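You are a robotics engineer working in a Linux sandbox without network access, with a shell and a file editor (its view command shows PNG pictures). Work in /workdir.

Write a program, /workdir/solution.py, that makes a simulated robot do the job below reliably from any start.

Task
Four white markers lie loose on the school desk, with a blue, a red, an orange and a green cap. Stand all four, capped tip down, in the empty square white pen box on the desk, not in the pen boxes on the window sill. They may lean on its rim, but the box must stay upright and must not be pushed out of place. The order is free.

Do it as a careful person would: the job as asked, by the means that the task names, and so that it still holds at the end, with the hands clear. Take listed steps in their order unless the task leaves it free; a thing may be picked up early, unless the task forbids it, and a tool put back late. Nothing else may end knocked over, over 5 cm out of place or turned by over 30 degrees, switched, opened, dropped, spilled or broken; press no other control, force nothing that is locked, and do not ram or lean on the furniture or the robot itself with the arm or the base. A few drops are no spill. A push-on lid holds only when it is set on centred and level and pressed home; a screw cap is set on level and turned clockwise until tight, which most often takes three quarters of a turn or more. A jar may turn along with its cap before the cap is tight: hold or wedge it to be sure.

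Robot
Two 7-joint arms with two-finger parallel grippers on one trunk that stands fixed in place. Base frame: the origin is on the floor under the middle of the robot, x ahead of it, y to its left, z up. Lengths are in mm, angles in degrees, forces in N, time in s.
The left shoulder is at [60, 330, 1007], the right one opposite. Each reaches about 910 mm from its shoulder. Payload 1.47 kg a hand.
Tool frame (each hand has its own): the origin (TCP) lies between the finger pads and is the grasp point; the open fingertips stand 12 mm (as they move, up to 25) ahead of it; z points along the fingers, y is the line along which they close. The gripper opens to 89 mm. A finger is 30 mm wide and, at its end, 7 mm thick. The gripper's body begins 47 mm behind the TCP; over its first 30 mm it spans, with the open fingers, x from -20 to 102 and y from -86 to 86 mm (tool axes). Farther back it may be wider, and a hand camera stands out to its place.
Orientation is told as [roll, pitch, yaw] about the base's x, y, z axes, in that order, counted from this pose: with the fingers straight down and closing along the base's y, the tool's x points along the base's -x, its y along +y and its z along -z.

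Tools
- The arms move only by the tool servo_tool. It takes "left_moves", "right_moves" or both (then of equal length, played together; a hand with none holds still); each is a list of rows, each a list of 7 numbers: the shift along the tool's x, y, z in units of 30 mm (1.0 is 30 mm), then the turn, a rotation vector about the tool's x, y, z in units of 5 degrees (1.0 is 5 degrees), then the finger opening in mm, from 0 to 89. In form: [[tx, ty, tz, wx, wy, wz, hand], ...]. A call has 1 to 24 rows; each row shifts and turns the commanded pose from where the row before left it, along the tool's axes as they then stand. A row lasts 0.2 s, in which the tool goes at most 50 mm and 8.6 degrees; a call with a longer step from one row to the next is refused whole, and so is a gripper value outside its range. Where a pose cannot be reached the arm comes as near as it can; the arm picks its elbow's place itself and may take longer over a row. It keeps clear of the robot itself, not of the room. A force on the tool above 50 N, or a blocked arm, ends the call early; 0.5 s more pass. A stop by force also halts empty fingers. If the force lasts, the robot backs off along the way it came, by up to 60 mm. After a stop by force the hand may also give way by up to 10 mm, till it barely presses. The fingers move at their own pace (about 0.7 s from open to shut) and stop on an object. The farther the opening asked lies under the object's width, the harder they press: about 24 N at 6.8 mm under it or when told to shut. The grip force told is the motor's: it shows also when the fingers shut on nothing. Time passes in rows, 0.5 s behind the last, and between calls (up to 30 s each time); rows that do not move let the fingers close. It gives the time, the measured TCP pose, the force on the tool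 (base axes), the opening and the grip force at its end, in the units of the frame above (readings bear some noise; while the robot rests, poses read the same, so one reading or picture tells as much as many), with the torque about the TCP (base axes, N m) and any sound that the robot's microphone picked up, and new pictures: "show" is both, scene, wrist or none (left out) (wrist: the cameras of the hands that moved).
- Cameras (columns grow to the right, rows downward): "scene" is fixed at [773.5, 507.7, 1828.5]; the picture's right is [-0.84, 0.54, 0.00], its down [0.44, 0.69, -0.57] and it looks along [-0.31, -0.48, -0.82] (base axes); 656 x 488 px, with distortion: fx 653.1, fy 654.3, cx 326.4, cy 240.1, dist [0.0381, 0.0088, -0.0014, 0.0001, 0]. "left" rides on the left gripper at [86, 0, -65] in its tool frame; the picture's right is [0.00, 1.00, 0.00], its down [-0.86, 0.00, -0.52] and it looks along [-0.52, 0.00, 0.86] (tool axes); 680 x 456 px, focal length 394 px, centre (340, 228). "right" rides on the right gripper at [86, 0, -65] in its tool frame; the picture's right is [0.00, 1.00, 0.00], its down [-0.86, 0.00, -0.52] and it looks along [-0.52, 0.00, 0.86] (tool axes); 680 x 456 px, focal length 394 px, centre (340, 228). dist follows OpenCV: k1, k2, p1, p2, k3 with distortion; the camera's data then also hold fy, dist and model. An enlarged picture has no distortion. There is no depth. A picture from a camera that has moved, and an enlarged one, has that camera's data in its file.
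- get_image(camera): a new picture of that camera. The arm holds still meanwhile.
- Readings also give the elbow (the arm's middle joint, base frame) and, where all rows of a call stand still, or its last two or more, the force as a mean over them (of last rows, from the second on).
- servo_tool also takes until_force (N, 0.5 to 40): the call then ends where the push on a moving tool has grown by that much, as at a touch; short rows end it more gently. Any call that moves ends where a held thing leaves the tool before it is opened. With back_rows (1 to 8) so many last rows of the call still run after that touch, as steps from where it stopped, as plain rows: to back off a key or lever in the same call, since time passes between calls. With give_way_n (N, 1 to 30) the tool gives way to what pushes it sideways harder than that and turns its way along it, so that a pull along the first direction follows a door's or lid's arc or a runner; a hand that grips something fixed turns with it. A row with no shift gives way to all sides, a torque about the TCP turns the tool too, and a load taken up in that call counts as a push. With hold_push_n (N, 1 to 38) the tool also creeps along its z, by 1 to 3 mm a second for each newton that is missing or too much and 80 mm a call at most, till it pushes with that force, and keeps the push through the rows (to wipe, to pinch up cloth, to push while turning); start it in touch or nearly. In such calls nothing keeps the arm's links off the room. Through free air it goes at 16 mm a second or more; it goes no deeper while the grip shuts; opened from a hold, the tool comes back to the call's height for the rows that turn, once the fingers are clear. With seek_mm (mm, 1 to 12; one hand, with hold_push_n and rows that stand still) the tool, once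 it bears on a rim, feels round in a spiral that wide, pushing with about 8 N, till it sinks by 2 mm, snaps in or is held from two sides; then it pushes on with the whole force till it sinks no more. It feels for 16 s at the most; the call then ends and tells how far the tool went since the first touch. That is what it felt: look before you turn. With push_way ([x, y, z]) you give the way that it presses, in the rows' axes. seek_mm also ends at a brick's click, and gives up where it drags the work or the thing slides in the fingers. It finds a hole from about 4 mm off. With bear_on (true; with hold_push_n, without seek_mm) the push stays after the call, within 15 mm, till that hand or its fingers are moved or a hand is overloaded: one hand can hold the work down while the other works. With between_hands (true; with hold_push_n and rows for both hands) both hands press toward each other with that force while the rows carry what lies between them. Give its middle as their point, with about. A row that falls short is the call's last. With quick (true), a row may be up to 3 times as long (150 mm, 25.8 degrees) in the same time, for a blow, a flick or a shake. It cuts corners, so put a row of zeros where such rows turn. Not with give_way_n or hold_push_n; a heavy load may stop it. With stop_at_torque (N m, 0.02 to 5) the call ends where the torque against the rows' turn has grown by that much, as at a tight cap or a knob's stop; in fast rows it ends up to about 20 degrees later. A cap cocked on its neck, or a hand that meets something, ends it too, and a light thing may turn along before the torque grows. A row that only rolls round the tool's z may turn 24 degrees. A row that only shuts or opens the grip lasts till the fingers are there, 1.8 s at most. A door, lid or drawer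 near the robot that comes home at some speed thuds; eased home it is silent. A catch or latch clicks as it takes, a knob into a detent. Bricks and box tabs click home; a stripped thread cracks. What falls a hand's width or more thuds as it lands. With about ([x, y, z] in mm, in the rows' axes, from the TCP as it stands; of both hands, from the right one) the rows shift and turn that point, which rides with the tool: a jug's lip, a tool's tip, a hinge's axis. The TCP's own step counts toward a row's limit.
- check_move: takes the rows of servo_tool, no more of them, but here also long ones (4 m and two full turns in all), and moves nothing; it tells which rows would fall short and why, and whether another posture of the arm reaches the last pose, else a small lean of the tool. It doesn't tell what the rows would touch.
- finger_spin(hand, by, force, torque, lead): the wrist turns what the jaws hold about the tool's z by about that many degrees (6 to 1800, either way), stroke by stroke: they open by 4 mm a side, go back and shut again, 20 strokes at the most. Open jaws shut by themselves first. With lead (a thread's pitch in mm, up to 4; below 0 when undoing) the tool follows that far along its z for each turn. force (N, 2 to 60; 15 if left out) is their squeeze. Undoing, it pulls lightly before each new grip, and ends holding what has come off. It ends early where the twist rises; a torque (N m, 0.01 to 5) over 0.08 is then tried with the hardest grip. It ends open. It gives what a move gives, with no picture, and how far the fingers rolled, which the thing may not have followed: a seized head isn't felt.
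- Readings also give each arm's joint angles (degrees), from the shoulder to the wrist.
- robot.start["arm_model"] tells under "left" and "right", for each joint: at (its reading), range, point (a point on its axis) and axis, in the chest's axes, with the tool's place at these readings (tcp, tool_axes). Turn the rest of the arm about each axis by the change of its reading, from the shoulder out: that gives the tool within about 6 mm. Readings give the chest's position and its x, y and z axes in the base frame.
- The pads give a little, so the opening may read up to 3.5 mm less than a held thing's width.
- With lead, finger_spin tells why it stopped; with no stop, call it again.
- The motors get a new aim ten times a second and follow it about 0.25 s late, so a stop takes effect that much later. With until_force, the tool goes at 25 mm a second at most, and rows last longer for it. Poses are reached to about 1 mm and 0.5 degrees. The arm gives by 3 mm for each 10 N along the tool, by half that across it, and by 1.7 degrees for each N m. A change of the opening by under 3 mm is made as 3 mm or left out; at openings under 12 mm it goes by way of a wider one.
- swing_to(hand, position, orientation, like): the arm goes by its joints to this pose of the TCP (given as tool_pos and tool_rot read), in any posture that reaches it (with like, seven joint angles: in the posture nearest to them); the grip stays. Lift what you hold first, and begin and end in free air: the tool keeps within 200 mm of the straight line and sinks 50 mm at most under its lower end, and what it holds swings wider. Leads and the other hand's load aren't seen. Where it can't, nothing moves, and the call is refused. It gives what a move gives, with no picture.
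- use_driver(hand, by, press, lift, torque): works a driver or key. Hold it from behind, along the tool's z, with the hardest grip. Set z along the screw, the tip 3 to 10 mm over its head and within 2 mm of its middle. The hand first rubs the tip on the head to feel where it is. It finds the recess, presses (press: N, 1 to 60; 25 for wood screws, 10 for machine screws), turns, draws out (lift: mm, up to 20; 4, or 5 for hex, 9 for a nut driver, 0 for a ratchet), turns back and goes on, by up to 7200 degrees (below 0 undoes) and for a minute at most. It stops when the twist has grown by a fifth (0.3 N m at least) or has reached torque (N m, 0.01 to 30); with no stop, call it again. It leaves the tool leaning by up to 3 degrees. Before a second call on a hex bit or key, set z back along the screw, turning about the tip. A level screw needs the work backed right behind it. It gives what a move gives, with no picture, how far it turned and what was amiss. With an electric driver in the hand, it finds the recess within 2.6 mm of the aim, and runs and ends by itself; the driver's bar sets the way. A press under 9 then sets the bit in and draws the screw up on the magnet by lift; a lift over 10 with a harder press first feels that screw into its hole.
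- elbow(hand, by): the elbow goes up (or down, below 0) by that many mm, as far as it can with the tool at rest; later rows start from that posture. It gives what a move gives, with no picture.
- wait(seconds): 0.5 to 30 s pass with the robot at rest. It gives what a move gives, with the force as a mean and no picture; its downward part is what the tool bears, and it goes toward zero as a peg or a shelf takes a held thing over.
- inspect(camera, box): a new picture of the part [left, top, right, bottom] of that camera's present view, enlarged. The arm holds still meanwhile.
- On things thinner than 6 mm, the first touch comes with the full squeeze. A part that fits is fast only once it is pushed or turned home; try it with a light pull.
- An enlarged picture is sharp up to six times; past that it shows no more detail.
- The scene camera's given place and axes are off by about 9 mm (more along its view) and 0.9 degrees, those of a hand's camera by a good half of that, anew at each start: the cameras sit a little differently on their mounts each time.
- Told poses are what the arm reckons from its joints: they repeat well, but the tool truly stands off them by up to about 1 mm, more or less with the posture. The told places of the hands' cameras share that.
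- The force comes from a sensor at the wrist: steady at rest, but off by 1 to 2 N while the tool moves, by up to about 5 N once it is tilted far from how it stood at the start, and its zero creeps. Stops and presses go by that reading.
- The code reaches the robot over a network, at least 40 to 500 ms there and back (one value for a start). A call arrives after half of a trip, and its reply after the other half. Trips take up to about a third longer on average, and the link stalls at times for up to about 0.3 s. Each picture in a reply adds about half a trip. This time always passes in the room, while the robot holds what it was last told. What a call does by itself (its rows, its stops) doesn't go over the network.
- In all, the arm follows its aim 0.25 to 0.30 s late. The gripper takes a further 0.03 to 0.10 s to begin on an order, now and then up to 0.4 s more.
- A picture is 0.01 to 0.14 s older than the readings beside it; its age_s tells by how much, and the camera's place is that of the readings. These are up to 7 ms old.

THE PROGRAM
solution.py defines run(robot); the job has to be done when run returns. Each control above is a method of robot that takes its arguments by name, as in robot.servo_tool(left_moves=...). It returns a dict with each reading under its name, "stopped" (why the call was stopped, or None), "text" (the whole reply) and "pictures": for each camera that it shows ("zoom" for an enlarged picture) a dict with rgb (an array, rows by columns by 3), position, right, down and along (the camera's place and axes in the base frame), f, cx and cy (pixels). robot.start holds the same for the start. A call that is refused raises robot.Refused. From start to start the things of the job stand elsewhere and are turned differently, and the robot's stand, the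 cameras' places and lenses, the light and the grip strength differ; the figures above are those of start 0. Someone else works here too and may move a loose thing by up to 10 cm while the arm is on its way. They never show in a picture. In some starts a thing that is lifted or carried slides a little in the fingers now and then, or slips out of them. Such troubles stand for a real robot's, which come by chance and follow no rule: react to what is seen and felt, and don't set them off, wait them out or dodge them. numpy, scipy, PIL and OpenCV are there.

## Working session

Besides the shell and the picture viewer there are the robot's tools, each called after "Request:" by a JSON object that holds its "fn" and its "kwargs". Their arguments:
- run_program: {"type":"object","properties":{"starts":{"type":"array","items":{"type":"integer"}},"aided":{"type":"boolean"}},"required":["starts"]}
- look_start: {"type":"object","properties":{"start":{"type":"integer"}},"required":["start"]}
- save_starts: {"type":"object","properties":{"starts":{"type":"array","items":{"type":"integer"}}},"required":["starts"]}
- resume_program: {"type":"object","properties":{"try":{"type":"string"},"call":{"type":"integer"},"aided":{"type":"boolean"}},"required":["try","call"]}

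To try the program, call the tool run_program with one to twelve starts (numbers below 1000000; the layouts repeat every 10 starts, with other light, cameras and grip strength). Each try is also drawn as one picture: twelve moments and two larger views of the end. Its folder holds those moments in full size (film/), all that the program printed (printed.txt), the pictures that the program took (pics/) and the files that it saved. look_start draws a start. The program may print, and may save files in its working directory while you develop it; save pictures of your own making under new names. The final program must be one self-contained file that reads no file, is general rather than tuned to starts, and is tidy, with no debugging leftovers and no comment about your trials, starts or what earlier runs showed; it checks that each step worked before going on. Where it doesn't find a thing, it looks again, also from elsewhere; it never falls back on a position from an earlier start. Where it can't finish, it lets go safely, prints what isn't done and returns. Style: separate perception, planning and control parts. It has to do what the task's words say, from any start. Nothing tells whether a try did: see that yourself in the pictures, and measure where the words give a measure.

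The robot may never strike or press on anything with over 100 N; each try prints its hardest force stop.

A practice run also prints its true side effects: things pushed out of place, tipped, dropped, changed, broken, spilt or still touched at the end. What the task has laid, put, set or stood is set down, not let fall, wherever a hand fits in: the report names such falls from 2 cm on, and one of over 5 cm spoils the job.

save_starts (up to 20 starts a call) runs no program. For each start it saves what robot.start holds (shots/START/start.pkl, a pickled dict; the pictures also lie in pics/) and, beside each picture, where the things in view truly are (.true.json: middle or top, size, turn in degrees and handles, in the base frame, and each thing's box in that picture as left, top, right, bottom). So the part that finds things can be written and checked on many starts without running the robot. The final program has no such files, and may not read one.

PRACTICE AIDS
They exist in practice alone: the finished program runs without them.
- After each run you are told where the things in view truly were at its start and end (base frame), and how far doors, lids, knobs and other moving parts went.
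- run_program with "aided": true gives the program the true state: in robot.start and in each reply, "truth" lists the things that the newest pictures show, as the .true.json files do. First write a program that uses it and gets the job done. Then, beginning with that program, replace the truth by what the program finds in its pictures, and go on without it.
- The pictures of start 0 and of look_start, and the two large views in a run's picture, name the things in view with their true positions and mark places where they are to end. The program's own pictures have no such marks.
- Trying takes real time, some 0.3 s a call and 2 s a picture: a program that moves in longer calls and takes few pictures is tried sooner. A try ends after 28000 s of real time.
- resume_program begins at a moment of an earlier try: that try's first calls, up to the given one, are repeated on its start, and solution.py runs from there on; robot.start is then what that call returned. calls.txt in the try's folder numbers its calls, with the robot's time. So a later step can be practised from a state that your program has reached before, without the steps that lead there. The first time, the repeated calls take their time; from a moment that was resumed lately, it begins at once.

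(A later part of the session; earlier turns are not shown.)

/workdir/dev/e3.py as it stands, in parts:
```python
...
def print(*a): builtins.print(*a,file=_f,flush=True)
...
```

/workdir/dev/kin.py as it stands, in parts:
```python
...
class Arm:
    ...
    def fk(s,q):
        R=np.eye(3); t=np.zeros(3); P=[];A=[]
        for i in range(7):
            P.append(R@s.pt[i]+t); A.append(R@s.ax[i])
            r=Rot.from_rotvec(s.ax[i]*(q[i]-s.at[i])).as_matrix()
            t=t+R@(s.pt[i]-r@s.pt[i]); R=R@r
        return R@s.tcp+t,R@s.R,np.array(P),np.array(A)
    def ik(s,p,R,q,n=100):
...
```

Request:
{"fn": "run_program", "kwargs": {"starts": [1,2,3,4,5,6,7,8,9,13], "aided": true}}

```text
start 1: the program ran to its end; ended at 172 s after 126 calls; force stops 0; side effects: none; picture: runs/004_start1/film.png
truly, at the start (base frame, mm): marker middle [587.0, 85.0, 728.0], turned -4.0 degrees; white pen box middle [745.0, 2.0, 770.0], turned 84.0 degrees; marker middle [557.0, 2.0, 728.0], turned -6.0 degrees; marker middle [557.0, -66.0, 728.0], turned -6.0 degrees; marker middle [559.0, -192.0, 728.0], turned 9.0 degrees
truly, at the end (base frame, mm): marker middle [754.0, 23.0, 788.0], turned -34.0 degrees; white pen box middle [728.0, 21.0, 770.0], turned 66.0 degrees; marker middle [722.0, 46.0, 788.0], turned -24.0 degrees; marker middle [725.0, 4.0, 783.0], turned 27.0 degrees; marker middle [724.0, -81.0, 728.0], turned 128.0 degrees; twine reel middle [742.0, -215.0, 736.0], turned -86.0 degrees; button middle [781.0, -148.0, 722.0], turned -73.0 degrees; button middle [784.0, -116.0, 722.0], turned -99.0 degrees; button middle [797.0, -101.0, 726.0], turned -102.0 degrees; button middle [816.0, -148.0, 722.0], turned -90.0 degrees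; twine reel middle [843.0, -202.0, 736.0], turned -65.0 degrees; button middle [825.0, -118.0, 722.0], turned -89.0 degrees; button middle [818.0, -83.0, 722.0], turned -76.0 degrees; lamp shade middle [928.0, -155.0, 1164.0], turned to 0.0 degrees (shut -50.0, open 50.0); plywood offcut middle [758.0, 209.0, 729.0], turned -115.0 degrees; crumpled foil middle [904.0, -94.0, 734.0], turned -88.0 degrees
truly, parts that move: lamp shade turns from -50 (shut) to 50 (open) degrees: 0 at the start, 0 to 0 on the way, 0 at the end; clear bead case lid turns from 0 (shut) to 105 (open) degrees: -0 at the start, -0 to -0 on the way, -0 at the end

start 2: the program ran to its end; ended at 140 s after 126 calls; force stops 0; side effects: none; picture: runs/004_start2/film.png
truly, at the start (base frame, mm): marker middle [587.0, 85.0, 728.0], turned -4.0 degrees; white pen box middle [773.0, -22.0, 770.0], turned -2.0 degrees; marker middle [557.0, 2.0, 728.0], turned -6.0 degrees; marker middle [557.0, -66.0, 728.0], turned -6.0 degrees; marker middle [559.0, -192.0, 728.0], turned 9.0 degrees
truly, at the end (base frame, mm): marker middle [777.0, -1.0, 788.0], turned -3.0 degrees; white pen box middle [774.0, -22.0, 770.0], turned -2.0 degrees; marker middle [794.0, -1.0, 789.0], turned -3.0 degrees; marker middle [792.0, -46.0, 789.0], turned -2.0 degrees; marker middle [772.0, -44.0, 788.0], turned -50.0 degrees; twine reel middle [742.0, -215.0, 736.0], turned -86.0 degrees; button middle [781.0, -148.0, 722.0], turned -73.0 degrees; twine reel middle [843.0, -202.0, 736.0], turned -65.0 degrees; button middle [784.0, -116.0, 722.0], turned -99.0 degrees; button middle [816.0, -148.0, 722.0], turned -90.0 degrees; button middle [818.0, -114.0, 722.0], turned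 -93.0 degrees; button middle [782.0, -81.0, 722.0], turned -96.0 degrees; button middle [818.0, -83.0, 722.0], turned -76.0 degrees; pink paper middle [680.0, -380.0, 732.0], its own corners [[538.0, -283.0, 732.0], [542.0, -483.0, 732.0], [822.0, -478.0, 732.0], [818.0, -278.0, 732.0]], 100% lying open; pink folder middle [675.0, -380.0, 726.0], turned -88.0 degrees; plywood offcut middle [758.0, 209.0, 729.0], turned -115.0 degrees
truly, parts that move: clear bead case lid turns from 0 (shut) to 105 (open) degrees: -0 at the start, -0 to -0 on the way, -0 at the end; lamp shade turns from -50 (shut) to 50 (open) degrees: 0 at the start, 0 to 0 on the way, 0 at the end

start 3: the program ran to its end; ended at 151 s after 126 calls; force stops 0; side effects: none; picture: runs/004_start3/film.png
truly, at the start (base frame, mm): marker middle [587.0, 135.0, 728.0], turned -4.0 degrees; white pen box middle [723.0, 50.0, 770.0], turned -43.0 degrees; marker middle [557.0, 52.0, 728.0], turned -6.0 degrees; marker middle [557.0, -16.0, 728.0], turned -6.0 degrees; marker middle [559.0, -142.0, 728.0], turned 9.0 degrees; pink paper middle [680.0, -330.0, 732.0], its own corners [[538.0, -233.0, 732.0], [542.0, -433.0, 732.0], [822.0, -428.0, 732.0], [818.0, -228.0, 732.0]], 100% lying open; pink folder middle [675.0, -330.0, 726.0], turned -88.0 degrees
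truly, at the end (base frame, mm): marker middle [692.0, 63.0, 786.0], turned 12.0 degrees; white pen box middle [695.0, 40.0, 770.0], turned -59.0 degrees; marker middle [706.0, 29.0, 783.0], turned -45.0 degrees; marker middle [718.0, -17.0, 728.0], turned -61.0 degrees; marker middle [748.0, 62.0, 784.0], turned 31.0 degrees; twine reel middle [742.0, -165.0, 736.0], turned -86.0 degrees; button middle [781.0, -98.0, 722.0], turned -73.0 degrees; button middle [784.0, -66.0, 722.0], turned -99.0 degrees; button middle [782.0, -31.0, 722.0], turned -96.0 degrees; button middle [816.0, -98.0, 722.0], turned -90.0 degrees; button middle [818.0, -64.0, 722.0], turned -93.0 degrees; twine reel middle [843.0, -152.0, 736.0], turned -65.0 degrees; button middle [818.0, -33.0, 722.0], turned -76.0 degrees; pink paper middle [680.0, -330.0, 732.0], its own corners [[538.0, -233.0, 732.0], [542.0, -433.0, 732.0], [822.0, -428.0, 732.0], [818.0, -228.0, 732.0]], 100% lying open; pink folder middle [675.0, -330.0, 726.0], turned -88.0 degrees; lamp shade middle [928.0, -105.0, 1164.0], turned to 0.0 degrees (shut -50.0, open 50.0)
truly, parts that move: lamp shade turns from -50 (shut) to 50 (open) degrees: 0 at the start, 0 to 0 on the way, 0 at the end; clear bead case lid turns from 0 (shut) to 105 (open) degrees: -0 at the start, -0 to -0 on the way, -0 at the end

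start 4: the program ran to its end; ended at 155 s after 126 calls; force stops 0; side effects: none; picture: runs/004_start4/film.png
truly, at the start (base frame, mm): marker middle [587.0, 135.0, 728.0], turned -4.0 degrees; white pen box middle [714.0, 15.0, 770.0], turned -133.0 degrees; marker middle [557.0, 52.0, 728.0], turned -6.0 degrees; marker middle [557.0, -16.0, 728.0], turned -6.0 degrees; marker middle [559.0, -142.0, 728.0], turned 9.0 degrees; pink paper middle [680.0, -330.0, 732.0], its own corners [[538.0, -233.0, 732.0], [542.0, -433.0, 732.0], [822.0, -428.0, 732.0], [818.0, -228.0, 732.0]], 100% lying open; pink folder middle [675.0, -330.0, 726.0], turned -88.0 degrees; twine reel middle [742.0, -165.0, 736.0], turned -86.0 degrees
truly, at the end (base frame, mm): marker middle [730.0, 32.0, 788.0], turned -42.0 degrees; white pen box middle [715.0, 15.0, 770.0], turned -132.0 degrees; marker middle [744.0, 19.0, 789.0], turned -42.0 degrees; marker middle [716.0, -13.0, 789.0], turned -7.0 degrees; marker middle [700.0, -1.0, 788.0], turned -55.0 degrees; twine reel middle [742.0, -165.0, 736.0], turned -86.0 degrees; button middle [781.0, -98.0, 722.0], turned -73.0 degrees; button middle [784.0, -66.0, 722.0], turned -99.0 degrees; pink paper middle [680.0, -330.0, 732.0], its own corners [[538.0, -233.0, 732.0], [542.0, -433.0, 732.0], [822.0, -428.0, 732.0], [818.0, -228.0, 732.0]], 100% lying open; twine reel middle [843.0, -152.0, 736.0], turned -65.0 degrees; pink folder middle [675.0, -330.0, 726.0], turned -88.0 degrees; button middle [816.0, -98.0, 722.0], turned -90.0 degrees; button middle [782.0, -31.0, 722.0], turned -96.0 degrees; button middle [818.0, -64.0, 722.0], turned -93.0 degrees; button middle [818.0, -33.0, 722.0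], turned -76.0 degrees; plywood offcut middle [758.0, 259.0, 729.0], turned -115.0 degrees
truly, parts that move: lamp shade turns from -50 (shut) to 50 (open) degrees: 0 at the start, 0 to 0 on the way, 0 at the end; clear bead case lid turns from 0 (shut) to 105 (open) degrees: -0 at the start, -0 to -0 on the way, -0 at the end

start 5: the program ran to its end; ended at 138 s after 118 calls; force stops 0; side effects: pen box was pushed out of place; picture: runs/004_start5/film.png
truly, at the start (base frame, mm): marker middle [637.0, 85.0, 728.0], turned -4.0 degrees; white pen box middle [741.0, -4.0, 770.0], turned 130.0 degrees; marker middle [607.0, 2.0, 728.0], turned -6.0 degrees; marker middle [607.0, -66.0, 728.0], turned -6.0 degrees; marker middle [609.0, -192.0, 728.0], turned 9.0 degrees
truly, at the end (base frame, mm): marker middle [757.0, 92.0, 728.0], turned -145.0 degrees; white pen box middle [847.0, 68.0, 770.0], turned 135.0 degrees; marker middle [843.0, 94.0, 788.0], turned 49.0 degrees; marker middle [845.0, 68.0, 779.0], turned 53.0 degrees; marker middle [850.0, 7.0, 729.0], turned -67.0 degrees; plywood offcut middle [808.0, 209.0, 729.0], turned -115.0 degrees; plywood offcut middle [831.0, 231.0, 735.0], turned -39.0 degrees; plywood offcut middle [820.0, 222.0, 723.0], turned -70.0 degrees; twine reel middle [792.0, -215.0, 736.0], turned -86.0 degrees; button middle [834.0, -116.0, 722.0], turned -99.0 degrees; button middle [831.0, -148.0, 722.0], turned -73.0 degrees; button middle [832.0, -81.0, 722.0], turned -96.0 degrees; button middle [868.0, -114.0, 722.0], turned -93.0 degrees; button middle [866.0, -148.0, 722.0], turned -90.0 degrees; button middle [868.0, -83.0, 722.0], turned -76.0 degrees; drawing paper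 middle [845.0, 268.0, 720.0], its own corners [[697.0, 373.0, 721.0], [697.0, 163.0, 721.0], [994.0, 163.0, 720.0], [994.0, 373.0, 720.0]], 100% lying open
truly, parts that move: clear bead case lid turns from 0 (shut) to 105 (open) degrees: -0 at the start, -0 to -0 on the way, -0 at the end; lamp shade turns from -50 (shut) to 50 (open) degrees: 0 at the start, 0 to 0 on the way, 0 at the end

start 6: the program ran to its end; ended at 99 s after 85 calls; force stops 0; side effects: none; picture: runs/004_start6/film.png
truly, at the start (base frame, mm): marker middle [637.0, 185.0, 728.0], turned -4.0 degrees; white pen box middle [759.0, 90.0, 770.0], turned 29.0 degrees; marker middle [607.0, 102.0, 728.0], turned -6.0 degrees; marker middle [607.0, 34.0, 728.0], turned -6.0 degrees; marker middle [609.0, -92.0, 728.0], turned 9.0 degrees
truly, at the end (base frame, mm): marker middle [637.0, 185.0, 728.0], turned -4.0 degrees; white pen box middle [759.0, 90.0, 770.0], turned 29.0 degrees; marker middle [765.0, 119.0, 789.0], turned 8.0 degrees; marker middle [786.0, 79.0, 788.0], turned 30.0 degrees; marker middle [631.0, -51.0, 728.0], turned -75.0 degrees; twine reel middle [792.0, -115.0, 736.0], turned -86.0 degrees; button middle [831.0, -48.0, 722.0], turned -73.0 degrees; button middle [834.0, -16.0, 722.0], turned -99.0 degrees; button middle [832.0, 19.0, 722.0], turned -96.0 degrees; pink paper middle [730.0, -280.0, 732.0], its own corners [[588.0, -183.0, 732.0], [592.0, -383.0, 732.0], [872.0, -378.0, 732.0], [868.0, -178.0, 732.0]], 100% lying open; pink folder middle [725.0, -280.0, 726.0], turned -88.0 degrees; button middle [866.0, -48.0, 722.0], turned -90.0 degrees; button middle [868.0, -14.0, 722.0], turned -93.0 degrees; twine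 reel middle [893.0, -102.0, 736.0], turned -65.0 degrees; button middle [868.0, 17.0, 722.0], turned -76.0 degrees; plywood offcut middle [808.0, 309.0, 729.0], turned -115.0 degrees
truly, parts that move: lamp shade turns from -50 (shut) to 50 (open) degrees: 0 at the start, 0 to 0 on the way, 0 at the end; clear bead case lid turns from 0 (shut) to 105 (open) degrees: -0 at the start, -0 to -0 on the way, -0 at the end

start 7: the program ran to its end; ended at 152 s after 126 calls; force stops 0; side effects: none; picture: runs/004_start7/film.png
truly, at the start (base frame, mm): marker middle [587.0, 135.0, 728.0], turned -4.0 degrees; white pen box middle [704.0, 23.0, 770.0], turned -179.0 degrees; marker middle [557.0, 52.0, 728.0], turned -6.0 degrees; marker middle [557.0, -16.0, 728.0], turned -6.0 degrees; marker middle [559.0, -142.0, 728.0], turned 9.0 degrees
truly, at the end (base frame, mm): marker middle [704.0, 45.0, 788.0], turned 0.0 degrees; white pen box middle [705.0, 23.0, 770.0], turned -179.0 degrees; marker middle [723.0, 45.0, 788.0], turned 0.0 degrees; marker middle [724.0, 1.0, 788.0], turned 1.0 degrees; marker middle [704.0, 0.0, 788.0], turned -91.0 degrees; twine reel middle [742.0, -165.0, 736.0], turned -86.0 degrees; button middle [781.0, -98.0, 722.0], turned -73.0 degrees; button middle [784.0, -66.0, 722.0], turned -99.0 degrees; pink paper middle [680.0, -330.0, 732.0], its own corners [[538.0, -233.0, 732.0], [542.0, -433.0, 732.0], [822.0, -428.0, 732.0], [818.0, -228.0, 732.0]], 100% lying open; button middle [816.0, -98.0, 722.0], turned -90.0 degrees; pink folder middle [675.0, -330.0, 726.0], turned -88.0 degrees; twine reel middle [843.0, -152.0, 736.0], turned -65.0 degrees; button middle [782.0, -31.0, 722.0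], turned -96.0 degrees; button middle [818.0, -64.0, 722.0], turned -93.0 degrees; button middle [818.0, -33.0, 722.0], turned -76.0 degrees; plywood offcut middle [758.0, 259.0, 729.0], turned -115.0 degrees
truly, parts that move: clear bead case lid turns from 0 (shut) to 105 (open) degrees: -0 at the start, -0 to -0 on the way, -0 at the end; lamp shade turns from -50 (shut) to 50 (open) degrees: 0 at the start, 0 to 0 on the way, 0 at the end

start 8: the program ran to its end; ended at 51 s after 36 calls; force stops 0; side effects: none; picture: runs/004_start8/film.png
truly, at the start (base frame, mm): marker middle [537.0, 185.0, 728.0], turned -4.0 degrees; white pen box middle [630.0, 21.0, 770.0], turned -96.0 degrees; marker middle [507.0, 102.0, 728.0], turned -6.0 degrees; marker middle [507.0, 34.0, 728.0], turned -6.0 degrees; marker middle [509.0, -92.0, 728.0], turned 9.0 degrees
truly, at the end (base frame, mm): marker middle [537.0, 186.0, 728.0], turned -54.0 degrees; white pen box middle [630.0, 21.0, 770.0], turned -96.0 degrees; marker middle [604.0, 99.0, 728.0], turned 78.0 degrees; marker middle [507.0, 34.0, 728.0], turned -6.0 degrees; marker middle [509.0, -92.0, 728.0], turned 9.0 degrees; twine reel middle [692.0, -115.0, 736.0], turned -86.0 degrees; button middle [732.0, 19.0, 722.0], turned -96.0 degrees; pink paper middle [630.0, -280.0, 732.0], its own corners [[488.0, -183.0, 732.0], [492.0, -383.0, 732.0], [772.0, -378.0, 732.0], [768.0, -178.0, 732.0]], 100% lying open; button middle [734.0, -16.0, 722.0], turned -99.0 degrees; pink folder middle [625.0, -280.0, 726.0], turned -88.0 degrees; button middle [731.0, -48.0, 722.0], turned -73.0 degrees; button middle [768.0, 17.0, 722.0], turned -76.0 degrees; button middle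 [768.0, -14.0, 722.0], turned -93.0 degrees; button middle [766.0, -48.0, 722.0], turned -90.0 degrees; twine reel middle [793.0, -102.0, 736.0], turned -65.0 degrees; crumpled foil middle [854.0, 6.0, 734.0], turned -88.0 degrees
truly, parts that move: lamp shade turns from -50 (shut) to 50 (open) degrees: 0 at the start, 0 to 0 on the way, 0 at the end

start 9: the program ran to its end; ended at 86 s after 60 calls; force stops 0; side effects: none; picture: runs/004_start9/film.png
truly, at the start (base frame, mm): marker middle [637.0, 185.0, 728.0], turned -4.0 degrees; white pen box middle [730.0, 30.0, 770.0], turned 91.0 degrees; marker middle [607.0, 102.0, 728.0], turned -6.0 degrees; marker middle [607.0, 34.0, 728.0], turned -6.0 degrees; marker middle [609.0, -92.0, 728.0], turned 9.0 degrees
truly, at the end (base frame, mm): marker middle [637.0, 185.0, 728.0], turned -4.0 degrees; white pen box middle [731.0, 29.0, 770.0], turned 90.0 degrees; marker middle [749.0, 52.0, 788.0], turned 1.0 degrees; marker middle [607.0, 34.0, 728.0], turned -6.0 degrees; marker middle [609.0, -92.0, 728.0], turned 9.0 degrees; button middle [832.0, 19.0, 722.0], turned -96.0 degrees; twine reel middle [792.0, -115.0, 736.0], turned -86.0 degrees; button middle [834.0, -16.0, 722.0], turned -99.0 degrees; button middle [831.0, -48.0, 722.0], turned -73.0 degrees; button middle [868.0, 17.0, 722.0], turned -76.0 degrees; button middle [868.0, -14.0, 722.0], turned -93.0 degrees; button middle [866.0, -48.0, 722.0], turned -90.0 degrees; twine reel middle [893.0, -102.0, 736.0], turned -65.0 degrees; plywood offcut middle [808.0, 309.0, 729.0], turned -115.0 degrees; plywood offcut middle [820.0, 322.0, 723.0], turned -70.0 degrees; plywood offcut middle [831.0, 331.0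, 735.0], turned -39.0 degrees
truly, parts that move: lamp shade turns from -50 (shut) to 50 (open) degrees: 0 at the start, 0 to 0 on the way, 0 at the end

start 13: the program ran to its end; ended at 151 s after 126 calls; force stops 0; side effects: none; picture: runs/004_start13/film.png
truly, at the start (base frame, mm): marker middle [587.0, 136.0, 728.0], turned -4.0 degrees; white pen box middle [723.0, 50.0, 770.0], turned -43.0 degrees; marker middle [557.0, 52.0, 728.0], turned -6.0 degrees; marker middle [557.0, -16.0, 728.0], turned -6.0 degrees; marker middle [559.0, -142.0, 728.0], turned 9.0 degrees
truly, at the end (base frame, mm): marker middle [738.0, 66.0, 788.0], turned -43.0 degrees; white pen box middle [724.0, 50.0, 770.0], turned -43.0 degrees; marker middle [753.0, 53.0, 789.0], turned -43.0 degrees; marker middle [723.0, 22.0, 789.0], turned -9.0 degrees; marker middle [710.0, 38.0, 788.0], turned -61.0 degrees; twine reel middle [742.0, -165.0, 736.0], turned -86.0 degrees; button middle [781.0, -97.0, 722.0], turned -72.0 degrees; button middle [784.0, -66.0, 722.0], turned -99.0 degrees; button middle [782.0, -30.0, 722.0], turned -96.0 degrees; button middle [816.0, -97.0, 722.0], turned -90.0 degrees; twine reel middle [843.0, -152.0, 736.0], turned -65.0 degrees; button middle [818.0, -64.0, 722.0], turned -93.0 degrees; button middle [818.0, -33.0, 722.0], turned -76.0 degrees; pink paper middle [680.0, -330.0, 732.0], its own corners [[538.0, -232.0, 732.0], [542.0, -432.0, 732.0], [822.0, -428.0, 732.0], [818.0, -228.0, 732.0]], 100% lying open; pink folder middle [675.0, -330.0, 726.0], turned -88.0 degrees; plywood offcut middle [758.0, 259.0, 729.0], turned -115.0 degrees
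truly, parts that move: clear bead case lid turns from 0 (shut) to 105 (open) degrees: -0 at the start, -0 to -0 on the way, -0 at the end; lamp shade turns from -50 (shut) to 50 (open) degrees: 0 at the start, 0 to 0 on the way, 0 at the end
```

```bash
cd /workdir; cat > dev/tr2.py <<'E'
import re,sys,numpy as np
for s in sys.argv[2:]:
    print('--- start',s); lastin=None; lastbox=None;t=0;tgt=''
    for l in open(f'runs/{sys.argv[1]}_start{s}/trace.txt'):
        if l.startswith('=='): print(l.strip(),end=' | '); lastin=None
        m=re.match(r'(\w+) go (\[.*?\]) err \[(.*?)\] (\S+) q (\[.*?\]) F (\[.*?\]) gap (\S+) (\S+) t (\S+) (.*)',l)
        if m:
            e=np.linalg.norm([float(a) for a in m[3].split()]); t=m[9]; tgt=m[2]
            if (m[10]!='None' and 'as was asked' not in m[10]) or (e>12 or float(m[4])>2): print('\n   !',m[1],m[2],'err',round(e),m[4],m[5],'gap',m[7],'t',t,m[10][:150])
        m=re.search(r'/(\d+) INHAND\[(.*?)\]',l)
        if m:
            q=np.array([float(a) for a in m[2].split()])
            if lastin is None or np.linalg.norm(q-lastin)>1.6: print(f'in{q}/{m[1]}@{t}',end=' ')
            lastin=q
        m=re.search(r'box\[(.*?)\],(\S+),',l)
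        if m:
            q=np.array([float(a) for a in m[1].split(',')])
            if lastbox is not None and np.linalg.norm(q-lastbox)>3: print(f'BOX{q}@{t}',end=' ')
            lastbox=q
    print()
E
python3 dev/tr2.py 004 1 2 3 4 5 6 7 8 9 13
```

```text
--- start 1
== red right | in[56.5  0.3 19.2]/90@37.1 in[56.4  0.6 21.4]/171@44.2 in[10.5  0.5 16.2]/162@47.5 BOX[771.  -1. 782.]@47.5 BOX[765.   7. 770.]@49.9 == orange right | in[-42.7  -0.2  19.4]/90@70.2 == green right | in[57.   0.4 18.1]/90@104.0 in[53.  -0.6 50.6]/116@105.6 in[51.3 -0.7 55.1]/159@111.3 in[86.5  1.8 15.6]/148@114.5 BOX[751.  11. 770.]@114.5 
   ! right [739.  -13.1 840.1] err 21 0.2 [165.4, -82.2, -109.0, 96.0, -166.2, 85.0, -62.5] gap 16.0 t 116.4 stopped in row 6 (right hand): the force on the tool changed by as much as was asked; the commanded pose now lies on the row's line, as far along as t
in[78.2  2.3 10.4]/148@116.4 BOX[747.  13. 770.]@116.4 BOX[745.   9. 770.]@121.5 == blue left | in[55.6  0.4 18.8]/90@141.0 in[54.4 -0.5 20.7]/170@150.3 BOX[728.  20. 770.]@154.3 
   ! left [745.4  38.6 840. ] err 27 0.4 [-36.5, 101.2, 84.4, 86.6, -175.0, 16.6, -97.8] gap 16.0 t 156.0 stopped in row 5 (left hand): the force on the tool changed by as much as was asked; the commanded pose now lies on the row's line, as far along as th

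   ! left [742.6  36.4 959.2] err 95 8.2 [8.0, 66.3, 62.6, 21.1, -40.9, 109.2, -135.4] gap 88.8 t 171.1 None

--- start 2
== red right | in[55.7 -0.7 19.5]/90@28.9 == orange right | in[56.1 -0.6 19.6]/90@56.5 == green right | in[55.1  0.2 19.5]/90@84.5 in[73.1 -3.4 44.6]/166@93.3 in[50.3 -3.  44.7]/166@96.0 == blue left | in[55.6  0.1 20. ]/90@116.1 in[55.5 -0.9 23.2]/170@122.7 in[58.1 -0.3 23.6]/171@125.1 
   ! left [770.6   5.4 959.2] err 131 10.0 [21.0, 62.4, -11.2, 18.6, 22.7, 107.8, -147.5] gap 88.8 t 139.4 None

--- start 3
== red left | in[25.8  0.6 19.5]/90@29.2 == orange right | 
   ! left [669.7 225.1 957.8] err 84 19.4 [-4.1, 64.3, 5.7, 26.8, -145.7, -95.9, 5.0] gap 88.7 t 50.9 None
in[54.6 -0.2 19.2]/90@62.2 in[50.7  0.3 44.1]/115@63.4 in[49.8 -0.7 45.9]/157@68.3 BOX[714.  60. 770.]@74.7 == green right | 
   ! left [670.7 226.1 957.8] err 84 19.0 [-4.4, 64.6, 6.6, 26.5, -146.1, -95.7, 4.9] gap 88.7 t 84.7 None
in[54.8  0.6 19.5]/90@94.5 in[50.4  0.6 44.4]/116@97.1 in[49.6  0.4 49.5]/159@100.3 BOX[716.  62. 770.]@100.3 in[49.4 -0.1 51.2]/157@103.0 BOX[703.  47. 770.]@103.0 
   ! right [716.5  30.1 840.4] err 14 0.2 [149.4, -112.3, -89.7, 85.4, -166.3, 15.9, -118.4] gap 16.1 t 105.5 stopped in row 9 (right hand): the force on the tool changed by as much as was asked; the commanded pose now lies on the row's line, as far along as t
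BOX[694.  41. 770.]@105.5 == blue left | in[55.  -0.3 19.4]/90@126.5 in[56.5  0.4 20. ]/168@133.2 
   ! left [691.6  68.4 959.2] err 188 18.9 [27.8, 48.0, -22.0, 45.1, -158.1, -94.6, 19.1] gap 88.7 t 150.4 None

--- start 4
== red left | in[56.2  0.6 17.7]/90@33.0 in[56.2  2.1 17.4]/168@39.3 == orange right | 
   ! left [660.7 190.1 957.8] err 72 17.7 [-0.5, 64.8, -2.9, 26.8, -136.4, -95.9, 4.9] gap 88.9 t 55.9 None
in[54.1 -1.6 18.5]/90@65.8 in[53.5 -0.6 20.3]/168@74.6 == green right | 
   ! left [660.7 190.1 957.8] err 72 17.2 [-0.9, 65.1, -1.7, 26.6, -136.9, -95.9, 4.9] gap 88.9 t 86.2 None
in[56.2 -1.3 19.2]/90@95.4 in[54.8 -1.3 20.5]/168@101.8 == blue left | in[55.6 -1.  19. ]/90@128.3 in[54.8  2.1 18.9]/168@136.0 
   ! left [712.6  42.4 959.2] err 66 6.2 [7.7, 65.1, 55.0, 23.3, -32.4, 107.7, -134.3] gap 88.9 t 154.2 None

--- start 5
== red right | 
   ! right [662.2  -3.8 857. ] err 16 0.4 [175.4, -78.3, -90.5, 59.3, -79.4, 95.5, -119.1] gap 36.0 t 25.9 None
in[56.7 -0.  18.4]/90@32.2 
   ! right [662.3  -5.1 807.6] err 18 0.1 [175.4, -86.6, -90.3, 59.2, -87.1, 91.3, -119.2] gap 16.0 t 34.1 None

   ! right [662.3  -5.1 897.6] err 96 0.5 [175.4, -84.0, -92.8, 58.9, -83.6, 90.6, -119.1] gap 16.0 t 35.1 None
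in[55.   0.1 19.6]/170@38.8 BOX[749.   1. 770.]@38.8 == orange right | in[57.2 -0.1 19.7]/90@61.3 in[48.5 -0.7 59.8]/127@64.2 in[50.  -0.7 58.7]/154@67.6 BOX[797.  31. 770.]@67.6 in[10.6  1.8 83.2]/112@70.3 BOX[829.  60. 780.]@70.3 in[-2.5  0.2 84.6]/100@73.2 BOX[848.  68. 770.]@73.2 == green right | in[56.3 -0.6 19. ]/90@94.0 
   ! right [814.   46.3 868.4] err 102 1.1 [175.3, -90.7, -91.2, 71.1, -174.2, 75.0, -79.5] gap 16.0 t 102.3 None

   ! right [812.2  52.6 838.1] err 125 1.2 [175.4, -91.1, -91.9, 70.9, -174.5, 74.9, -78.7] gap 16.0 t 104.9 None
== blue left | 
   ! right [ 793.7 -107.1  957.8] err 48 7.4 [173.4, -85.6, -57.1, 18.8, -67.9, 97.3, -153.3] gap 88.7 t 116.9 None
in[55.8  0.1 20. ]/90@127.3 
   ! left [882.2  89.4 983.1] err 186 98.5 [23.5, 27.5, -5.1, 97.3, -14.3, 30.3, -94.1] gap 0.0 t 132.7 stopped in row 6 (left hand): the held thing left the tool; the commanded pose is now the measured one

   ! left [844.6  95.4 959.2] err 76 30.7 [11.7, 59.3, 9.3, 34.9, -0.3, 75.6, -126.1] gap 88.7 t 137.3 None

--- start 6
== red left | in[55.9 -0.1 19.6]/90@29.5 == orange right | in[55.  -0.1 21.2]/90@60.9 in[56.5 -0.3 19.8]/168@67.6 == green right | 
   ! left [756.6 117.4 959.2] err 98 29.6 [165.4, -79.1, -85.0, 20.3, -46.8, 104.2, -151.2] gap 88.7 t 98.5 None

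--- start 7
== red left | in[54.4 -0.4 18.5]/90@32.0 == orange right | in[56.  -0.2 20.1]/90@64.9 in[57.6 -0.7 19.7]/169@70.6 == green right | in[56.1 -0.5 20. ]/90@92.7 in[73.4 -0.6 45.7]/165@101.0 in[51.2 -1.6 45.3]/165@103.7 == blue left | in[55.9  0.2 19.7]/90@125.6 in[56.1 -0.3 20.3]/90@129.0 
   ! left [702.6  50.4 959.2] err 63 6.0 [175.4, -67.1, -99.8, 39.3, -50.1, 106.3, -125.8] gap 88.7 t 151.5 None

--- start 8
== red left | in[55.7  0.1 18.9]/90@36.0 
   ! left [562.3  96.9 897.1] err 1 0.2 [-24.4, 33.6, 59.7, 101.6, -32.3, 63.9, -140.0] gap 0.0 t 39.5 stopped in row 3 (left hand): the held thing left the tool; the commanded pose is now the measured one

--- start 9
== red left | in[55.1 -1.4 19.7]/90@35.6 == orange right | 
   ! right [662.2  28.2 857. ] err 63 0.9 [175.4, -74.3, -90.5, 65.0, -75.3, 95.3, -112.8] gap 35.7 t 67.1 None

   ! right [662.2  28.2 751. ] err 148 1.1 [175.3, -76.1, -88.6, 64.9, -77.6, 96.2, -112.3] gap 35.7 t 68.2 None

   ! right [662.2  28.2 739. ] err 117 1.6 [175.3, -79.8, -90.1, 63.9, -80.4, 93.3, -113.3] gap 35.7 t 74.1 None

   ! right [630.6  22.4 914. ] err 60 0.0 [175.3, -79.6, -90.1, 63.6, -80.3, 93.5, -113.6] gap 0.0 t 79.5 None

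   ! left [727.6  57.4 959.2] err 62 18.7 [174.1, -71.7, -111.0, 25.5, -29.4, 98.4, -142.1] gap 88.8 t 84.8 None

--- start 13
== red left | in[56.1 -0.4 18.9]/90@30.9 == orange right | 
   ! left [669.7 225.1 957.8] err 84 20.0 [-4.2, 64.3, 7.6, 26.5, -147.9, -95.8, 5.6] gap 88.7 t 52.4 None
in[56.6 -0.5 20. ]/90@63.1 == green right | 
   ! left [669.7 225.1 957.8] err 84 19.3 [-4.5, 64.6, 8.1, 26.4, -147.7, -95.7, 5.4] gap 88.7 t 82.8 None
in[57.2 -0.2 18.4]/90@91.4 == blue left | in[56.7  0.1 19.8]/90@123.9 
   ! left [721.6  77.4 959.2] err 65 5.9 [4.9, 64.7, 54.3, 23.9, -31.5, 108.0, -136.8] gap 88.7 t 150.4 None
```

```bash
cd /workdir; grep -A22 "== green" runs/004_start6/trace.txt | cut -c1-220 | sed 's/q \[[^]]*\]//' | head -18; echo; grep -A16 "== red" runs/004_start3/trace.txt | grep "  T"| cut -c1-200; grep -B1 -A3 "as was asked" runs/004_start2/trace.txt | cut -c1-150 | head -5
cat > dev/ikfit.py <<'E'
import re,sys,pickle,numpy as np; sys.path.insert(0,'dev')
from kin import *
d=pickle.load(open('shots/0/start.pkl','rb'))
A={h:Arm(d['arm_model'][h],np.array(d['chest position'])) for h in ['left','right']}
def follow(a,q,p1,R1,n=30):
    p0,Ra,_,_=a.fk(q); rv=Rot.from_matrix(Ra.T@R1).as_rotvec()
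    for i in range(1,n+1):
        q,ok=a.ik(p0+(p1-p0)*i/n,Ra@Rot.from_rotvec(rv*i/n).as_matrix(),q,10)
    return q
last={}
k=0
for l in open('runs/004_start7/trace.txt'):
    m=re.match(r'(\w+) go (\[.*?\]) err \[(.*?)\] (\S+) q (\[.*?\])',l)
    if not m: continue
    h=m[1]; q=np.radians(eval(m[5]))
    if h in last and np.abs(q-last[h]).max()>0.2:
        p,R,_,_=A[h].fk(q); qs=follow(A[h],last[h],p,R)
        print(h[0],np.degrees(q).round().astype(int),'minnorm-real',np.degrees(qs-q).round().astype(int)); k+=1
        if k>24: break
    last[h]=q
E
python3 dev/ikfit.py
```

```text
== green right
left go [705.7 265.1 957.8] err [-0.1 -0.3  0.1] 0.4  F [0.1, 0.1, 0.9] gap 88.7 0.1 t 82.1 None
  T  [637.0, 185.0, 728.0]/90 [765.0, 119.0, 789.0]/166 [786.0, 79.0, 788.0]/164 [609.0, -92.0, 728.0]/90 box[759.0, 90.0, 770.0],29.0,0
right go [609. -92. 898.] err [ 0.2 -1.4  0.8] 0.3  F [-0.1, 0.3, -0.1] gap 36.0 0.1 t 84.8 None
  T  [637.0, 185.0, 728.0]/90 [765.0, 119.0, 789.0]/166 [786.0, 79.0, 788.0]/164 [609.0, -92.0, 728.0]/90 box[759.0, 90.0, 770.0],29.0,0
right go [663.8 -83.3 857. ] err [-0.   0.  -0.7] 0.3  F [0.2, 0.0, 0.0] gap 36.0 0.0 t 86.0 None
right go [663.8 -83.3 751. ] err [1.  0.4 2.4] 0.4  F [0.1, 0.3, -0.1] gap 36.0 0.2 t 88.0 None
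  T  [637.0, 185.0, 728.0]/90 [765.0, 119.0, 789.0]/166 [786.0, 79.0, 788.0]/164 [631.0, -52.0, 728.0]/90 box[759.0, 90.0, 770.0],29.0,0
right go [663.8 -83.3 739. ] err [ 1.1  0.1 10.7] 0.4  F [-0.1, 0.2, 0.2] gap 36.0 0.0 t 89.2 stopped in row 3 (right hand): the force on the tool changed by as much as was 
right go [664.9 -83.2 752.7] err [-1.2  1.  -2. ] 0.0  F [0.1, 0.1, 0.2] gap 36.0 0.1 t 90.8 None
right go [663.7 -82.2 750.7] err [ 0.  -0.1 -0.1] 0.0  F [-0.1, 0.1, 0.1] gap 0.0 22.7 t 92.0 None
right go [663.7 -82.3 750.6] err [0. 0. 0.] 0.0  F [0.0, 0.0, 0.3] gap 0.0 22.7 t 92.8 None
  T  [637.0, 185.0, 728.0]/90 [765.0, 119.0, 789.0]/166 [786.0, 79.0, 788.0]/164 [631.0, -51.0, 728.0]/90 box[759.0, 90.0, 770.0],29.0,0
right go [663.7 -82.3 810.6] err [-0.8  0.2 -0.5] 0.0  F [-0.1, 0.1, 0.0] gap 0.0 22.7 t 93.9 None
  T  [637.0, 185.0, 728.0]/90 [765.0, 119.0, 789.0]/166 [786.0, 79.0, 788.0]/164 [631.0, -51.0, 728.0]/90 box[759.0, 90.0, 770.0],29.0,0
left go [756.6 117.4 959.2] err [-32.1  92.5  -1.2] 29.6  F [0.0, 0.0, 0.4] gap 88.7 0.0 t 98.5 None
  T  [637.0, 185.0, 728.0]/90 [765.0, 119.0, 789.0]/166 [786.0, 79.0, 788.0]/164 [631.0, -51.0, 728.0]/90 box[759.0, 90.0, 770.0],29.0,0

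  T  [587.0, 135.0, 728.0]/90 [557.0, 52.0, 728.0]/90 [557.0, -16.0, 728.0]/90 [559.0, -142.0, 728.0]/90 box[723.0, 50.0, 770.0],-43.0,0
  T  [587.0, 135.0, 728.0]/90 [557.0, 52.0, 728.0]/90 [557.0, -16.0, 728.0]/90 [559.0, -142.0, 728.0]/90 box[723.0, 50.0, 770.0],-43.0,0
  T  [587.0, 135.0, 728.0]/90 [587.0, 49.0, 728.0]/90 [557.0, -16.0, 728.0]/90 [559.0, -142.0, 728.0]/90 box[723.0, 50.0, 770.0],-43.0,0
  T  [587.0, 135.0, 728.0]/90 [587.0, 49.0, 728.0]/90 INHAND[25.8  0.6 19.5] [557.0, -16.0, 728.0]/90 [559.0, -142.0, 728.0]/90 box[723.0, 50.0, 770.0],-43.0,0
  T  [587.0, 135.0, 728.0]/90 [587.0, 48.0, 788.0]/90 INHAND[25.9 -0.4 19.7] [557.0, -16.0, 728.0]/90 [559.0, -142.0, 728.0]/90 box[723.0, 50.0, 770.0],-43.0,0
  T  [587.0, 135.0, 728.0]/90 [587.0, 49.0, 878.0]/90 INHAND[25.6  0.9 19.4] [557.0, -16.0, 728.0]/90 [559.0, -142.0, 728.0]/90 box[723.0, 50.0, 770.0],-43.0,0
  T  [587.0, 85.0, 728.0]/90 [557.0, 2.0, 728.0]/90 [557.0, -66.0, 728.0]/90 [559.0, -192.0, 728.0]/90 box[773.0, -22.0, 770.0],-2.0,0
right go [612.2  -3.8 739. ] err [ 0.2 -0.2  5.5] 0.1 q [175.4, -65.4, -125.8, 78.4, -55.2, 64.1, -116.5] F [0.1, 0.0, 0.8] gap 36.4 0.1 t 26.2 stoppe
right go [612.4  -4.  747.5] err [ 0.  -0.1  0.3] 0.0 q [175.3, -65.1, -125.6, 78.5, -55.0, 64.3, -116.5] F [0.0, 0.1, -0.2] gap 36.4 0.0 t 26.9 None
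right go [612.4  -4.1 747.8] err [ 0.   0.  -0.2] 0.0 q [175.3, -65.1, -125.6, 78.5, -55.0, 64.3, -116.5] F [0.1, 0.2, 0.0] gap 16.0 28.1 t 28.1 None
right go [612.4  -4.1 747.6] err [0. 0. 0.] 0.0 q [175.3, -65.1, -125.6, 78.5, -55.1, 64.3, -116.5] F [0.0, 0.1, 0.0] gap 16.0 28.1 t 28.9 None
l [  40   26  -33   86   47   77 -120] minnorm-real [0 0 0 0 0 0 0]
l [ -47   54   62   85   14   68 -175] minnorm-real [ 1 -2 -3  0  3  1  0]
r [ 145  -34 -104   87  -16   81 -142] minnorm-real [0 0 0 0 1 0 0]
r [ 154  -38 -119   86   -3   63  -90] minnorm-real [0 0 0 0 0 0 0]
r [ 131  -67 -103   88   -5   62 -162] minnorm-real [ 0  0  0  0 -1  0  0]
l [ -12   32   51   98  -27   64 -139] minnorm-real [ 4 -2 -5  0  4 -1 -2]
l [  -5   44   45   85  -33   65 -140] minnorm-real [0 0 0 0 0 0 0]
l [  11   29   18  101 -134   42  -37] minnorm-real [-1  0  1  0  0  0  0]
l [  14   40   19  105 -142   54  -28] minnorm-real [ 1  0 -1  0  0  0  0]
l [  15   21   21  119 -132   51  -31] minnorm-real [-1  0  1  0  0  0  0]
l [  20  -15    3  124    1   70 -157] minnorm-real [0 0 0 0 0 0 0]
l [ 127  -89  -82   83  -35   75 -146] minnorm-real [-173  143  144    1   50   -6  -29]
r [ 170  -39 -125   92  -34   68 -121] minnorm-real [ 1  1 -1  0  1  0 -1]
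r [ 172  -53 -123   80  -45   71 -122] minnorm-real [ 3  3 -6  0  5 -3 -2]
r [ 166  -46 -123  100 -142   57  -56] minnorm-real [  9   7 -12  -1   4  -6   6]
r [ 163  -40 -117  117 -139   67  -49] minnorm-real [0 0 0 0 0 0 0]
r [ 106  -44  -62  121  -38   85 -124] minnorm-real [ 1 -1  0  0 -1  1  1]
r [ 138  -48 -100  105  -50   73 -136] minnorm-real [0 0 0 0 0 0 0]
r [ 149  -55 -108   93  -54   73 -138] minnorm-real [0 0 0 0 0 0 0]
r [ 164  -43 -121  106 -141   59  -52] minnorm-real [-1 -1  1  0 -1  1 -1]
r [ 162  -38 -115  121 -139   69  -46] minnorm-real [0 0 0 0 0 0 0]
r [ 107  -46  -62  121  -39   86 -123] minnorm-real [ 0 -1  0  0  0  0  0]
r [ 130  -83  -88   86  -28   67 -148] minnorm-real [0 0 0 0 0 0 0]
l [ 146  -44 -109   98  -44   71  -46] minnorm-real [0 0 0 0 0 0 0]
l [ 161  -37 -124  110 -140   55  -48] minnorm-real [ 3  2 -4  0  1 -2  2]
```

```bash
mkdir -p /workdir/src; cd /workdir; cat > dev/data.py <<'E'
import pickle,glob,numpy as np
def load(run):
    L=pickle.load(open(f'runs/{run}/log.pkl','rb')); out=[]
    for tag,c,r,last in L:
        for cam in (['left','right'] if c=='all' else [c]):
            if cam=='scene': continue
            out.append(dict(tag=tag,cam=cam,pic=r['pictures'][cam],truth=r['truth'],last=last))
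    return out
RUNS=[f'004_start{s}' for s in (1,2,3,4,5,6,7,8,9,13)]
E
cat > dev/cal.py <<'E'
import sys,time; sys.path.insert(0,'dev')
from data import *
import cv2,itertools
from scipy.spatial.transform import Rotation as Rot
from scipy.optimize import least_squares
sift=cv2.SIFT_create(1500,contrastThreshold=0.015)
def feats(P):
    g=cv2.cvtColor(P['rgb'],cv2.COLOR_RGB2GRAY); m=np.full(g.shape,255,'u1'); m[300:,:200]=0; m[300:,480:]=0
    k,d=sift.detectAndCompute(g,m)
    uv=np.array([q.pt for q in k]); d=np.sqrt(d/d.sum(1,keepdims=True))
    return uv,d
for run in RUNS:
    D=[v for v in load(run)[:9]]; t0=time.time()
    F=[feats(v['pic']) for v in D]; I=[];J=[];U=[];V=[]
    for i,j in itertools.combinations(range(len(D)),2):
        if np.linalg.norm(D[i]['pic']['position']-D[j]['pic']['position'])<30: continue
        for a,b in cv2.BFMatcher().knnMatch(F[i][1],F[j][1],k=2):
            if a.distance<.75*b.distance: I.append(i);J.append(j);U.append(F[i][0][a.queryIdx]);V.append(F[j][0][a.trainIdx])
    I,J,U,V=map(np.array,(I,J,U,V))
    Rs=np.array([np.c_[v['pic']['right'],v['pic']['down'],v['pic']['along']] for v in D]); ps=np.array([v['pic']['position'] for v in D]); ci=np.array([v['cam']=='right' for v in D]).astype(int)
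    fs=np.array([v['pic']['f'] for v in D])
    def res(x,keep):
        x=x.reshape(2,-1); R=Rs@Rot.from_rotvec(np.radians(x[ci,3:6])).as_matrix(); p=ps+np.einsum('nij,nj->ni',Rs,x[ci,:3])
        f=fs*(1+x[ci,6]/100)
        def ray(i,u):
            r=np.einsum('nij,nj->ni',R[i],np.c_[(u-[340,228]+OFF)/f[i,None],np.ones(len(u))]); return r/np.linalg.norm(r,axis=1)[:,None]
        a=ray(I[keep],U[keep]); b=ray(J[keep],V[keep]); t=p[J[keep]]-p[I[keep]]
        return 394*np.einsum('ni,ni->n',np.cross(a,b),t)/np.sqrt((np.cross(a,t)**2).sum(1)+(np.cross(b,t)**2).sum(1))
    OFF=0.25
    for sf in (0.001,2):
        x=np.zeros(14); prior=np.tile([4,4,4,.4,.4,.4,sf],2)
        keep=np.abs(res(x,slice(None)))<20
        for sc in (4,1,.5):
            x=least_squares(lambda x:np.r_[np.arctan(res(x,keep)/sc),x/prior*.5],x).x
        r=res(x,keep)
        print(run,fs[0],keep.sum(),(np.abs(r)<1).sum(),'med',np.median(np.abs(r)).round(2),x.round(2).tolist(),round(time.time()-t0,1))
E
python3 dev/cal.py
```

```text
004_start1 394.0 659 427 med 0.63 [-2.62, -2.32, -5.11, 0.16, -0.01, 0.0, 0.0, -2.45, -4.43, -1.07, 0.05, 0.49, -0.62, -0.0] 0.9
004_start1 394.0 659 430 med 0.62 [-2.73, -2.12, -6.46, 0.18, 0.01, 0.01, 0.35, -2.65, -4.57, -0.04, 0.04, 0.53, -0.61, -0.18] 1.1
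004_start2 394.0 572 332 med 0.8 [3.63, 1.63, -2.07, 0.26, 0.12, -0.09, 0.0, 0.97, -4.71, 6.8, -0.2, 0.33, -0.05, -0.0] 1.0
004_start2 394.0 572 346 med 0.73 [3.58, 2.83, -9.4, 0.33, 0.16, -0.08, 2.24, -0.66, -7.0, 11.2, -0.54, 0.58, -0.05, -0.27] 1.6
004_start3 394.0 578 367 med 0.59 [1.41, 4.78, 4.45, -0.0, 0.21, 0.27, -0.0, -3.81, 2.67, -0.19, -0.24, -0.01, -0.12, -0.0] 1.0
004_start3 394.0 578 369 med 0.6 [1.16, 5.24, 4.18, 0.05, 0.26, 0.26, 0.02, -3.86, 2.72, 1.84, -0.22, 0.0, -0.13, -0.44] 1.2
004_start4 394.0 833 511 med 0.7 [-1.15, -2.64, 1.99, -0.48, 0.36, -0.48, 0.0, 0.63, 6.04, -4.95, 0.24, -0.09, 0.15, -0.0] 1.2
004_start4 394.0 833 513 med 0.72 [-0.97, -2.69, -1.38, -0.5, 0.33, -0.48, 0.87, 0.22, 5.63, -6.61, 0.18, -0.03, 0.15, 0.44] 1.6
004_start5 394.0 626 356 med 0.77 [0.06, -2.24, -7.95, -0.23, 0.27, 0.23, -0.0, -1.36, -2.64, 7.54, 0.47, 0.1, -0.43, 0.0] 1.0
004_start5 394.0 626 352 med 0.75 [0.01, -2.25, -6.72, -0.23, 0.27, 0.21, -0.34, -1.2, -2.42, 8.19, 0.49, 0.08, -0.45, -0.2] 1.2
004_start6 394.0 544 321 med 0.68 [7.43, 1.62, -6.12, -0.07, 0.04, -0.21, -0.0, 0.02, -6.86, 7.21, 0.32, -0.76, -0.05, -0.0] 0.9
004_start6 394.0 544 321 med 0.68 [7.21, 1.82, -5.26, -0.05, 0.07, -0.22, -0.29, 0.29, -6.69, 8.38, 0.35, -0.79, -0.05, -0.33] 1.1
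004_start7 394.0 604 369 med 0.7 [6.82, -3.06, 2.81, 0.33, -0.29, 0.06, 0.0, -8.03, -1.74, -0.4, -0.35, -0.2, -0.04, -0.0] 1.0
004_start7 394.0 604 368 med 0.67 [6.03, -2.54, -1.31, 0.35, -0.15, 0.14, 1.07, -8.47, -1.63, 4.31, -0.29, -0.12, -0.01, -0.92] 1.3
004_start8 394.0 786 481 med 0.71 [-5.35, 2.19, -7.42, -0.31, 0.35, -0.51, 0.0, -3.1, -1.63, -2.38, 0.21, 0.26, 0.46, -0.0] 1.2
004_start8 394.0 786 487 med 0.69 [-6.23, 1.36, -8.84, -0.41, 0.46, -0.45, 0.38, -3.77, -1.61, 0.46, 0.24, 0.36, 0.51, -0.5] 1.8
004_start9 394.0 468 249 med 0.9 [-3.03, -2.65, -0.38, -0.57, -0.1, 0.29, -0.0, -3.5, 2.94, 2.74, 0.09, 0.49, -0.09, 0.0] 1.3
004_start9 394.0 468 260 med 0.81 [-1.39, -3.01, 0.47, -0.61, -0.35, 0.24, -0.11, -2.16, 3.14, 3.0, 0.09, 0.3, -0.16, -0.15] 1.6
004_start13 394.0 624 358 med 0.83 [1.2, -1.19, 6.66, -0.04, -0.6, 0.13, -0.0, -4.4, -0.8, 2.27, 0.8, 0.5, -0.21, 0.0] 0.9
004_start13 394.0 624 356 med 0.82 [1.24, -1.4, 5.34, -0.08, -0.6, 0.16, 0.32, -4.64, -0.98, 0.28, 0.77, 0.53, -0.18, 0.48] 1.1
```

Request:
{"fn": "save_starts", "kwargs": {"starts": [20,21,22,23,24,25,26,27,28,29,30,31,32,33,34,35,36,37,38,39]}}

```text
shots/20: start.pkl, pics/000_scene.true.json, pics/000_right.true.json, pics/000_left.true.json
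shots/21: start.pkl, pics/000_scene.true.json, pics/000_right.true.json, pics/000_left.true.json
shots/22: start.pkl, pics/000_scene.true.json, pics/000_right.true.json, pics/000_left.true.json
shots/23: start.pkl, pics/000_scene.true.json, pics/000_right.true.json, pics/000_left.true.json
shots/24: start.pkl, pics/000_scene.true.json, pics/000_right.true.json, pics/000_left.true.json
shots/25: start.pkl, pics/000_scene.true.json, pics/000_right.true.json, pics/000_left.true.json
shots/26: start.pkl, pics/000_scene.true.json, pics/000_right.true.json, pics/000_left.true.json
shots/27: start.pkl, pics/000_scene.true.json, pics/000_right.true.json, pics/000_left.true.json
shots/28: start.pkl, pics/000_scene.true.json, pics/000_right.true.json, pics/000_left.true.json
shots/29: start.pkl, pics/000_scene.true.json, pics/000_right.true.json, pics/000_left.true.json
shots/30: start.pkl, pics/000_scene.true.json, pics/000_right.true.json, pics/000_left.true.json
shots/31: start.pkl, pics/000_scene.true.json, pics/000_right.true.json, pics/000_left.true.json
shots/32: start.pkl, pics/000_scene.true.json, pics/000_right.true.json, pics/000_left.true.json
shots/33: start.pkl, pics/000_scene.true.json, pics/000_right.true.json, pics/000_left.true.json
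shots/34: start.pkl, pics/000_scene.true.json, pics/000_right.true.json, pics/000_left.true.json
shots/35: start.pkl, pics/000_scene.true.json, pics/000_right.true.json, pics/000_left.true.json
shots/36: start.pkl, pics/000_scene.true.json, pics/000_right.true.json, pics/000_left.true.json
shots/37: start.pkl, pics/000_scene.true.json, pics/000_right.true.json, pics/000_left.true.json
shots/38: start.pkl, pics/000_scene.true.json, pics/000_right.true.json, pics/000_left.true.json
shots/39: start.pkl, pics/000_scene.true.json, pics/000_right.true.json, pics/000_left.true.json
```

Request:
{"fn": "save_starts", "kwargs": {"starts": [40,41,42,43,44,45,46,47,48,49,50,51,52,53,54,55,56,57,58,59]}}

```text
shots/40: start.pkl, pics/000_scene.true.json, pics/000_right.true.json, pics/000_left.true.json
shots/41: start.pkl, pics/000_scene.true.json, pics/000_right.true.json, pics/000_left.true.json
shots/42: start.pkl, pics/000_scene.true.json, pics/000_right.true.json, pics/000_left.true.json
shots/43: start.pkl, pics/000_scene.true.json, pics/000_right.true.json, pics/000_left.true.json
shots/44: start.pkl, pics/000_scene.true.json, pics/000_right.true.json, pics/000_left.true.json
shots/45: start.pkl, pics/000_scene.true.json, pics/000_right.true.json, pics/000_left.true.json
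shots/46: start.pkl, pics/000_scene.true.json, pics/000_right.true.json, pics/000_left.true.json
shots/47: start.pkl, pics/000_scene.true.json, pics/000_right.true.json, pics/000_left.true.json
shots/48: start.pkl, pics/000_scene.true.json, pics/000_right.true.json, pics/000_left.true.json
shots/49: start.pkl, pics/000_scene.true.json, pics/000_right.true.json, pics/000_left.true.json
shots/50: start.pkl, pics/000_scene.true.json, pics/000_right.true.json, pics/000_left.true.json
shots/51: start.pkl, pics/000_scene.true.json, pics/000_right.true.json, pics/000_left.true.json
shots/52: start.pkl, pics/000_scene.true.json, pics/000_right.true.json, pics/000_left.true.json
shots/53: start.pkl, pics/000_scene.true.json, pics/000_right.true.json, pics/000_left.true.json
shots/54: start.pkl, pics/000_scene.true.json, pics/000_right.true.json, pics/000_left.true.json
shots/55: start.pkl, pics/000_scene.true.json, pics/000_right.true.json, pics/000_left.true.json
shots/56: start.pkl, pics/000_scene.true.json, pics/000_right.true.json, pics/000_left.true.json
shots/57: start.pkl, pics/000_scene.true.json, pics/000_right.true.json, pics/000_left.true.json
shots/58: start.pkl, pics/000_scene.true.json, pics/000_right.true.json, pics/000_left.true.json
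shots/59: start.pkl, pics/000_scene.true.json, pics/000_right.true.json, pics/000_left.true.json
```

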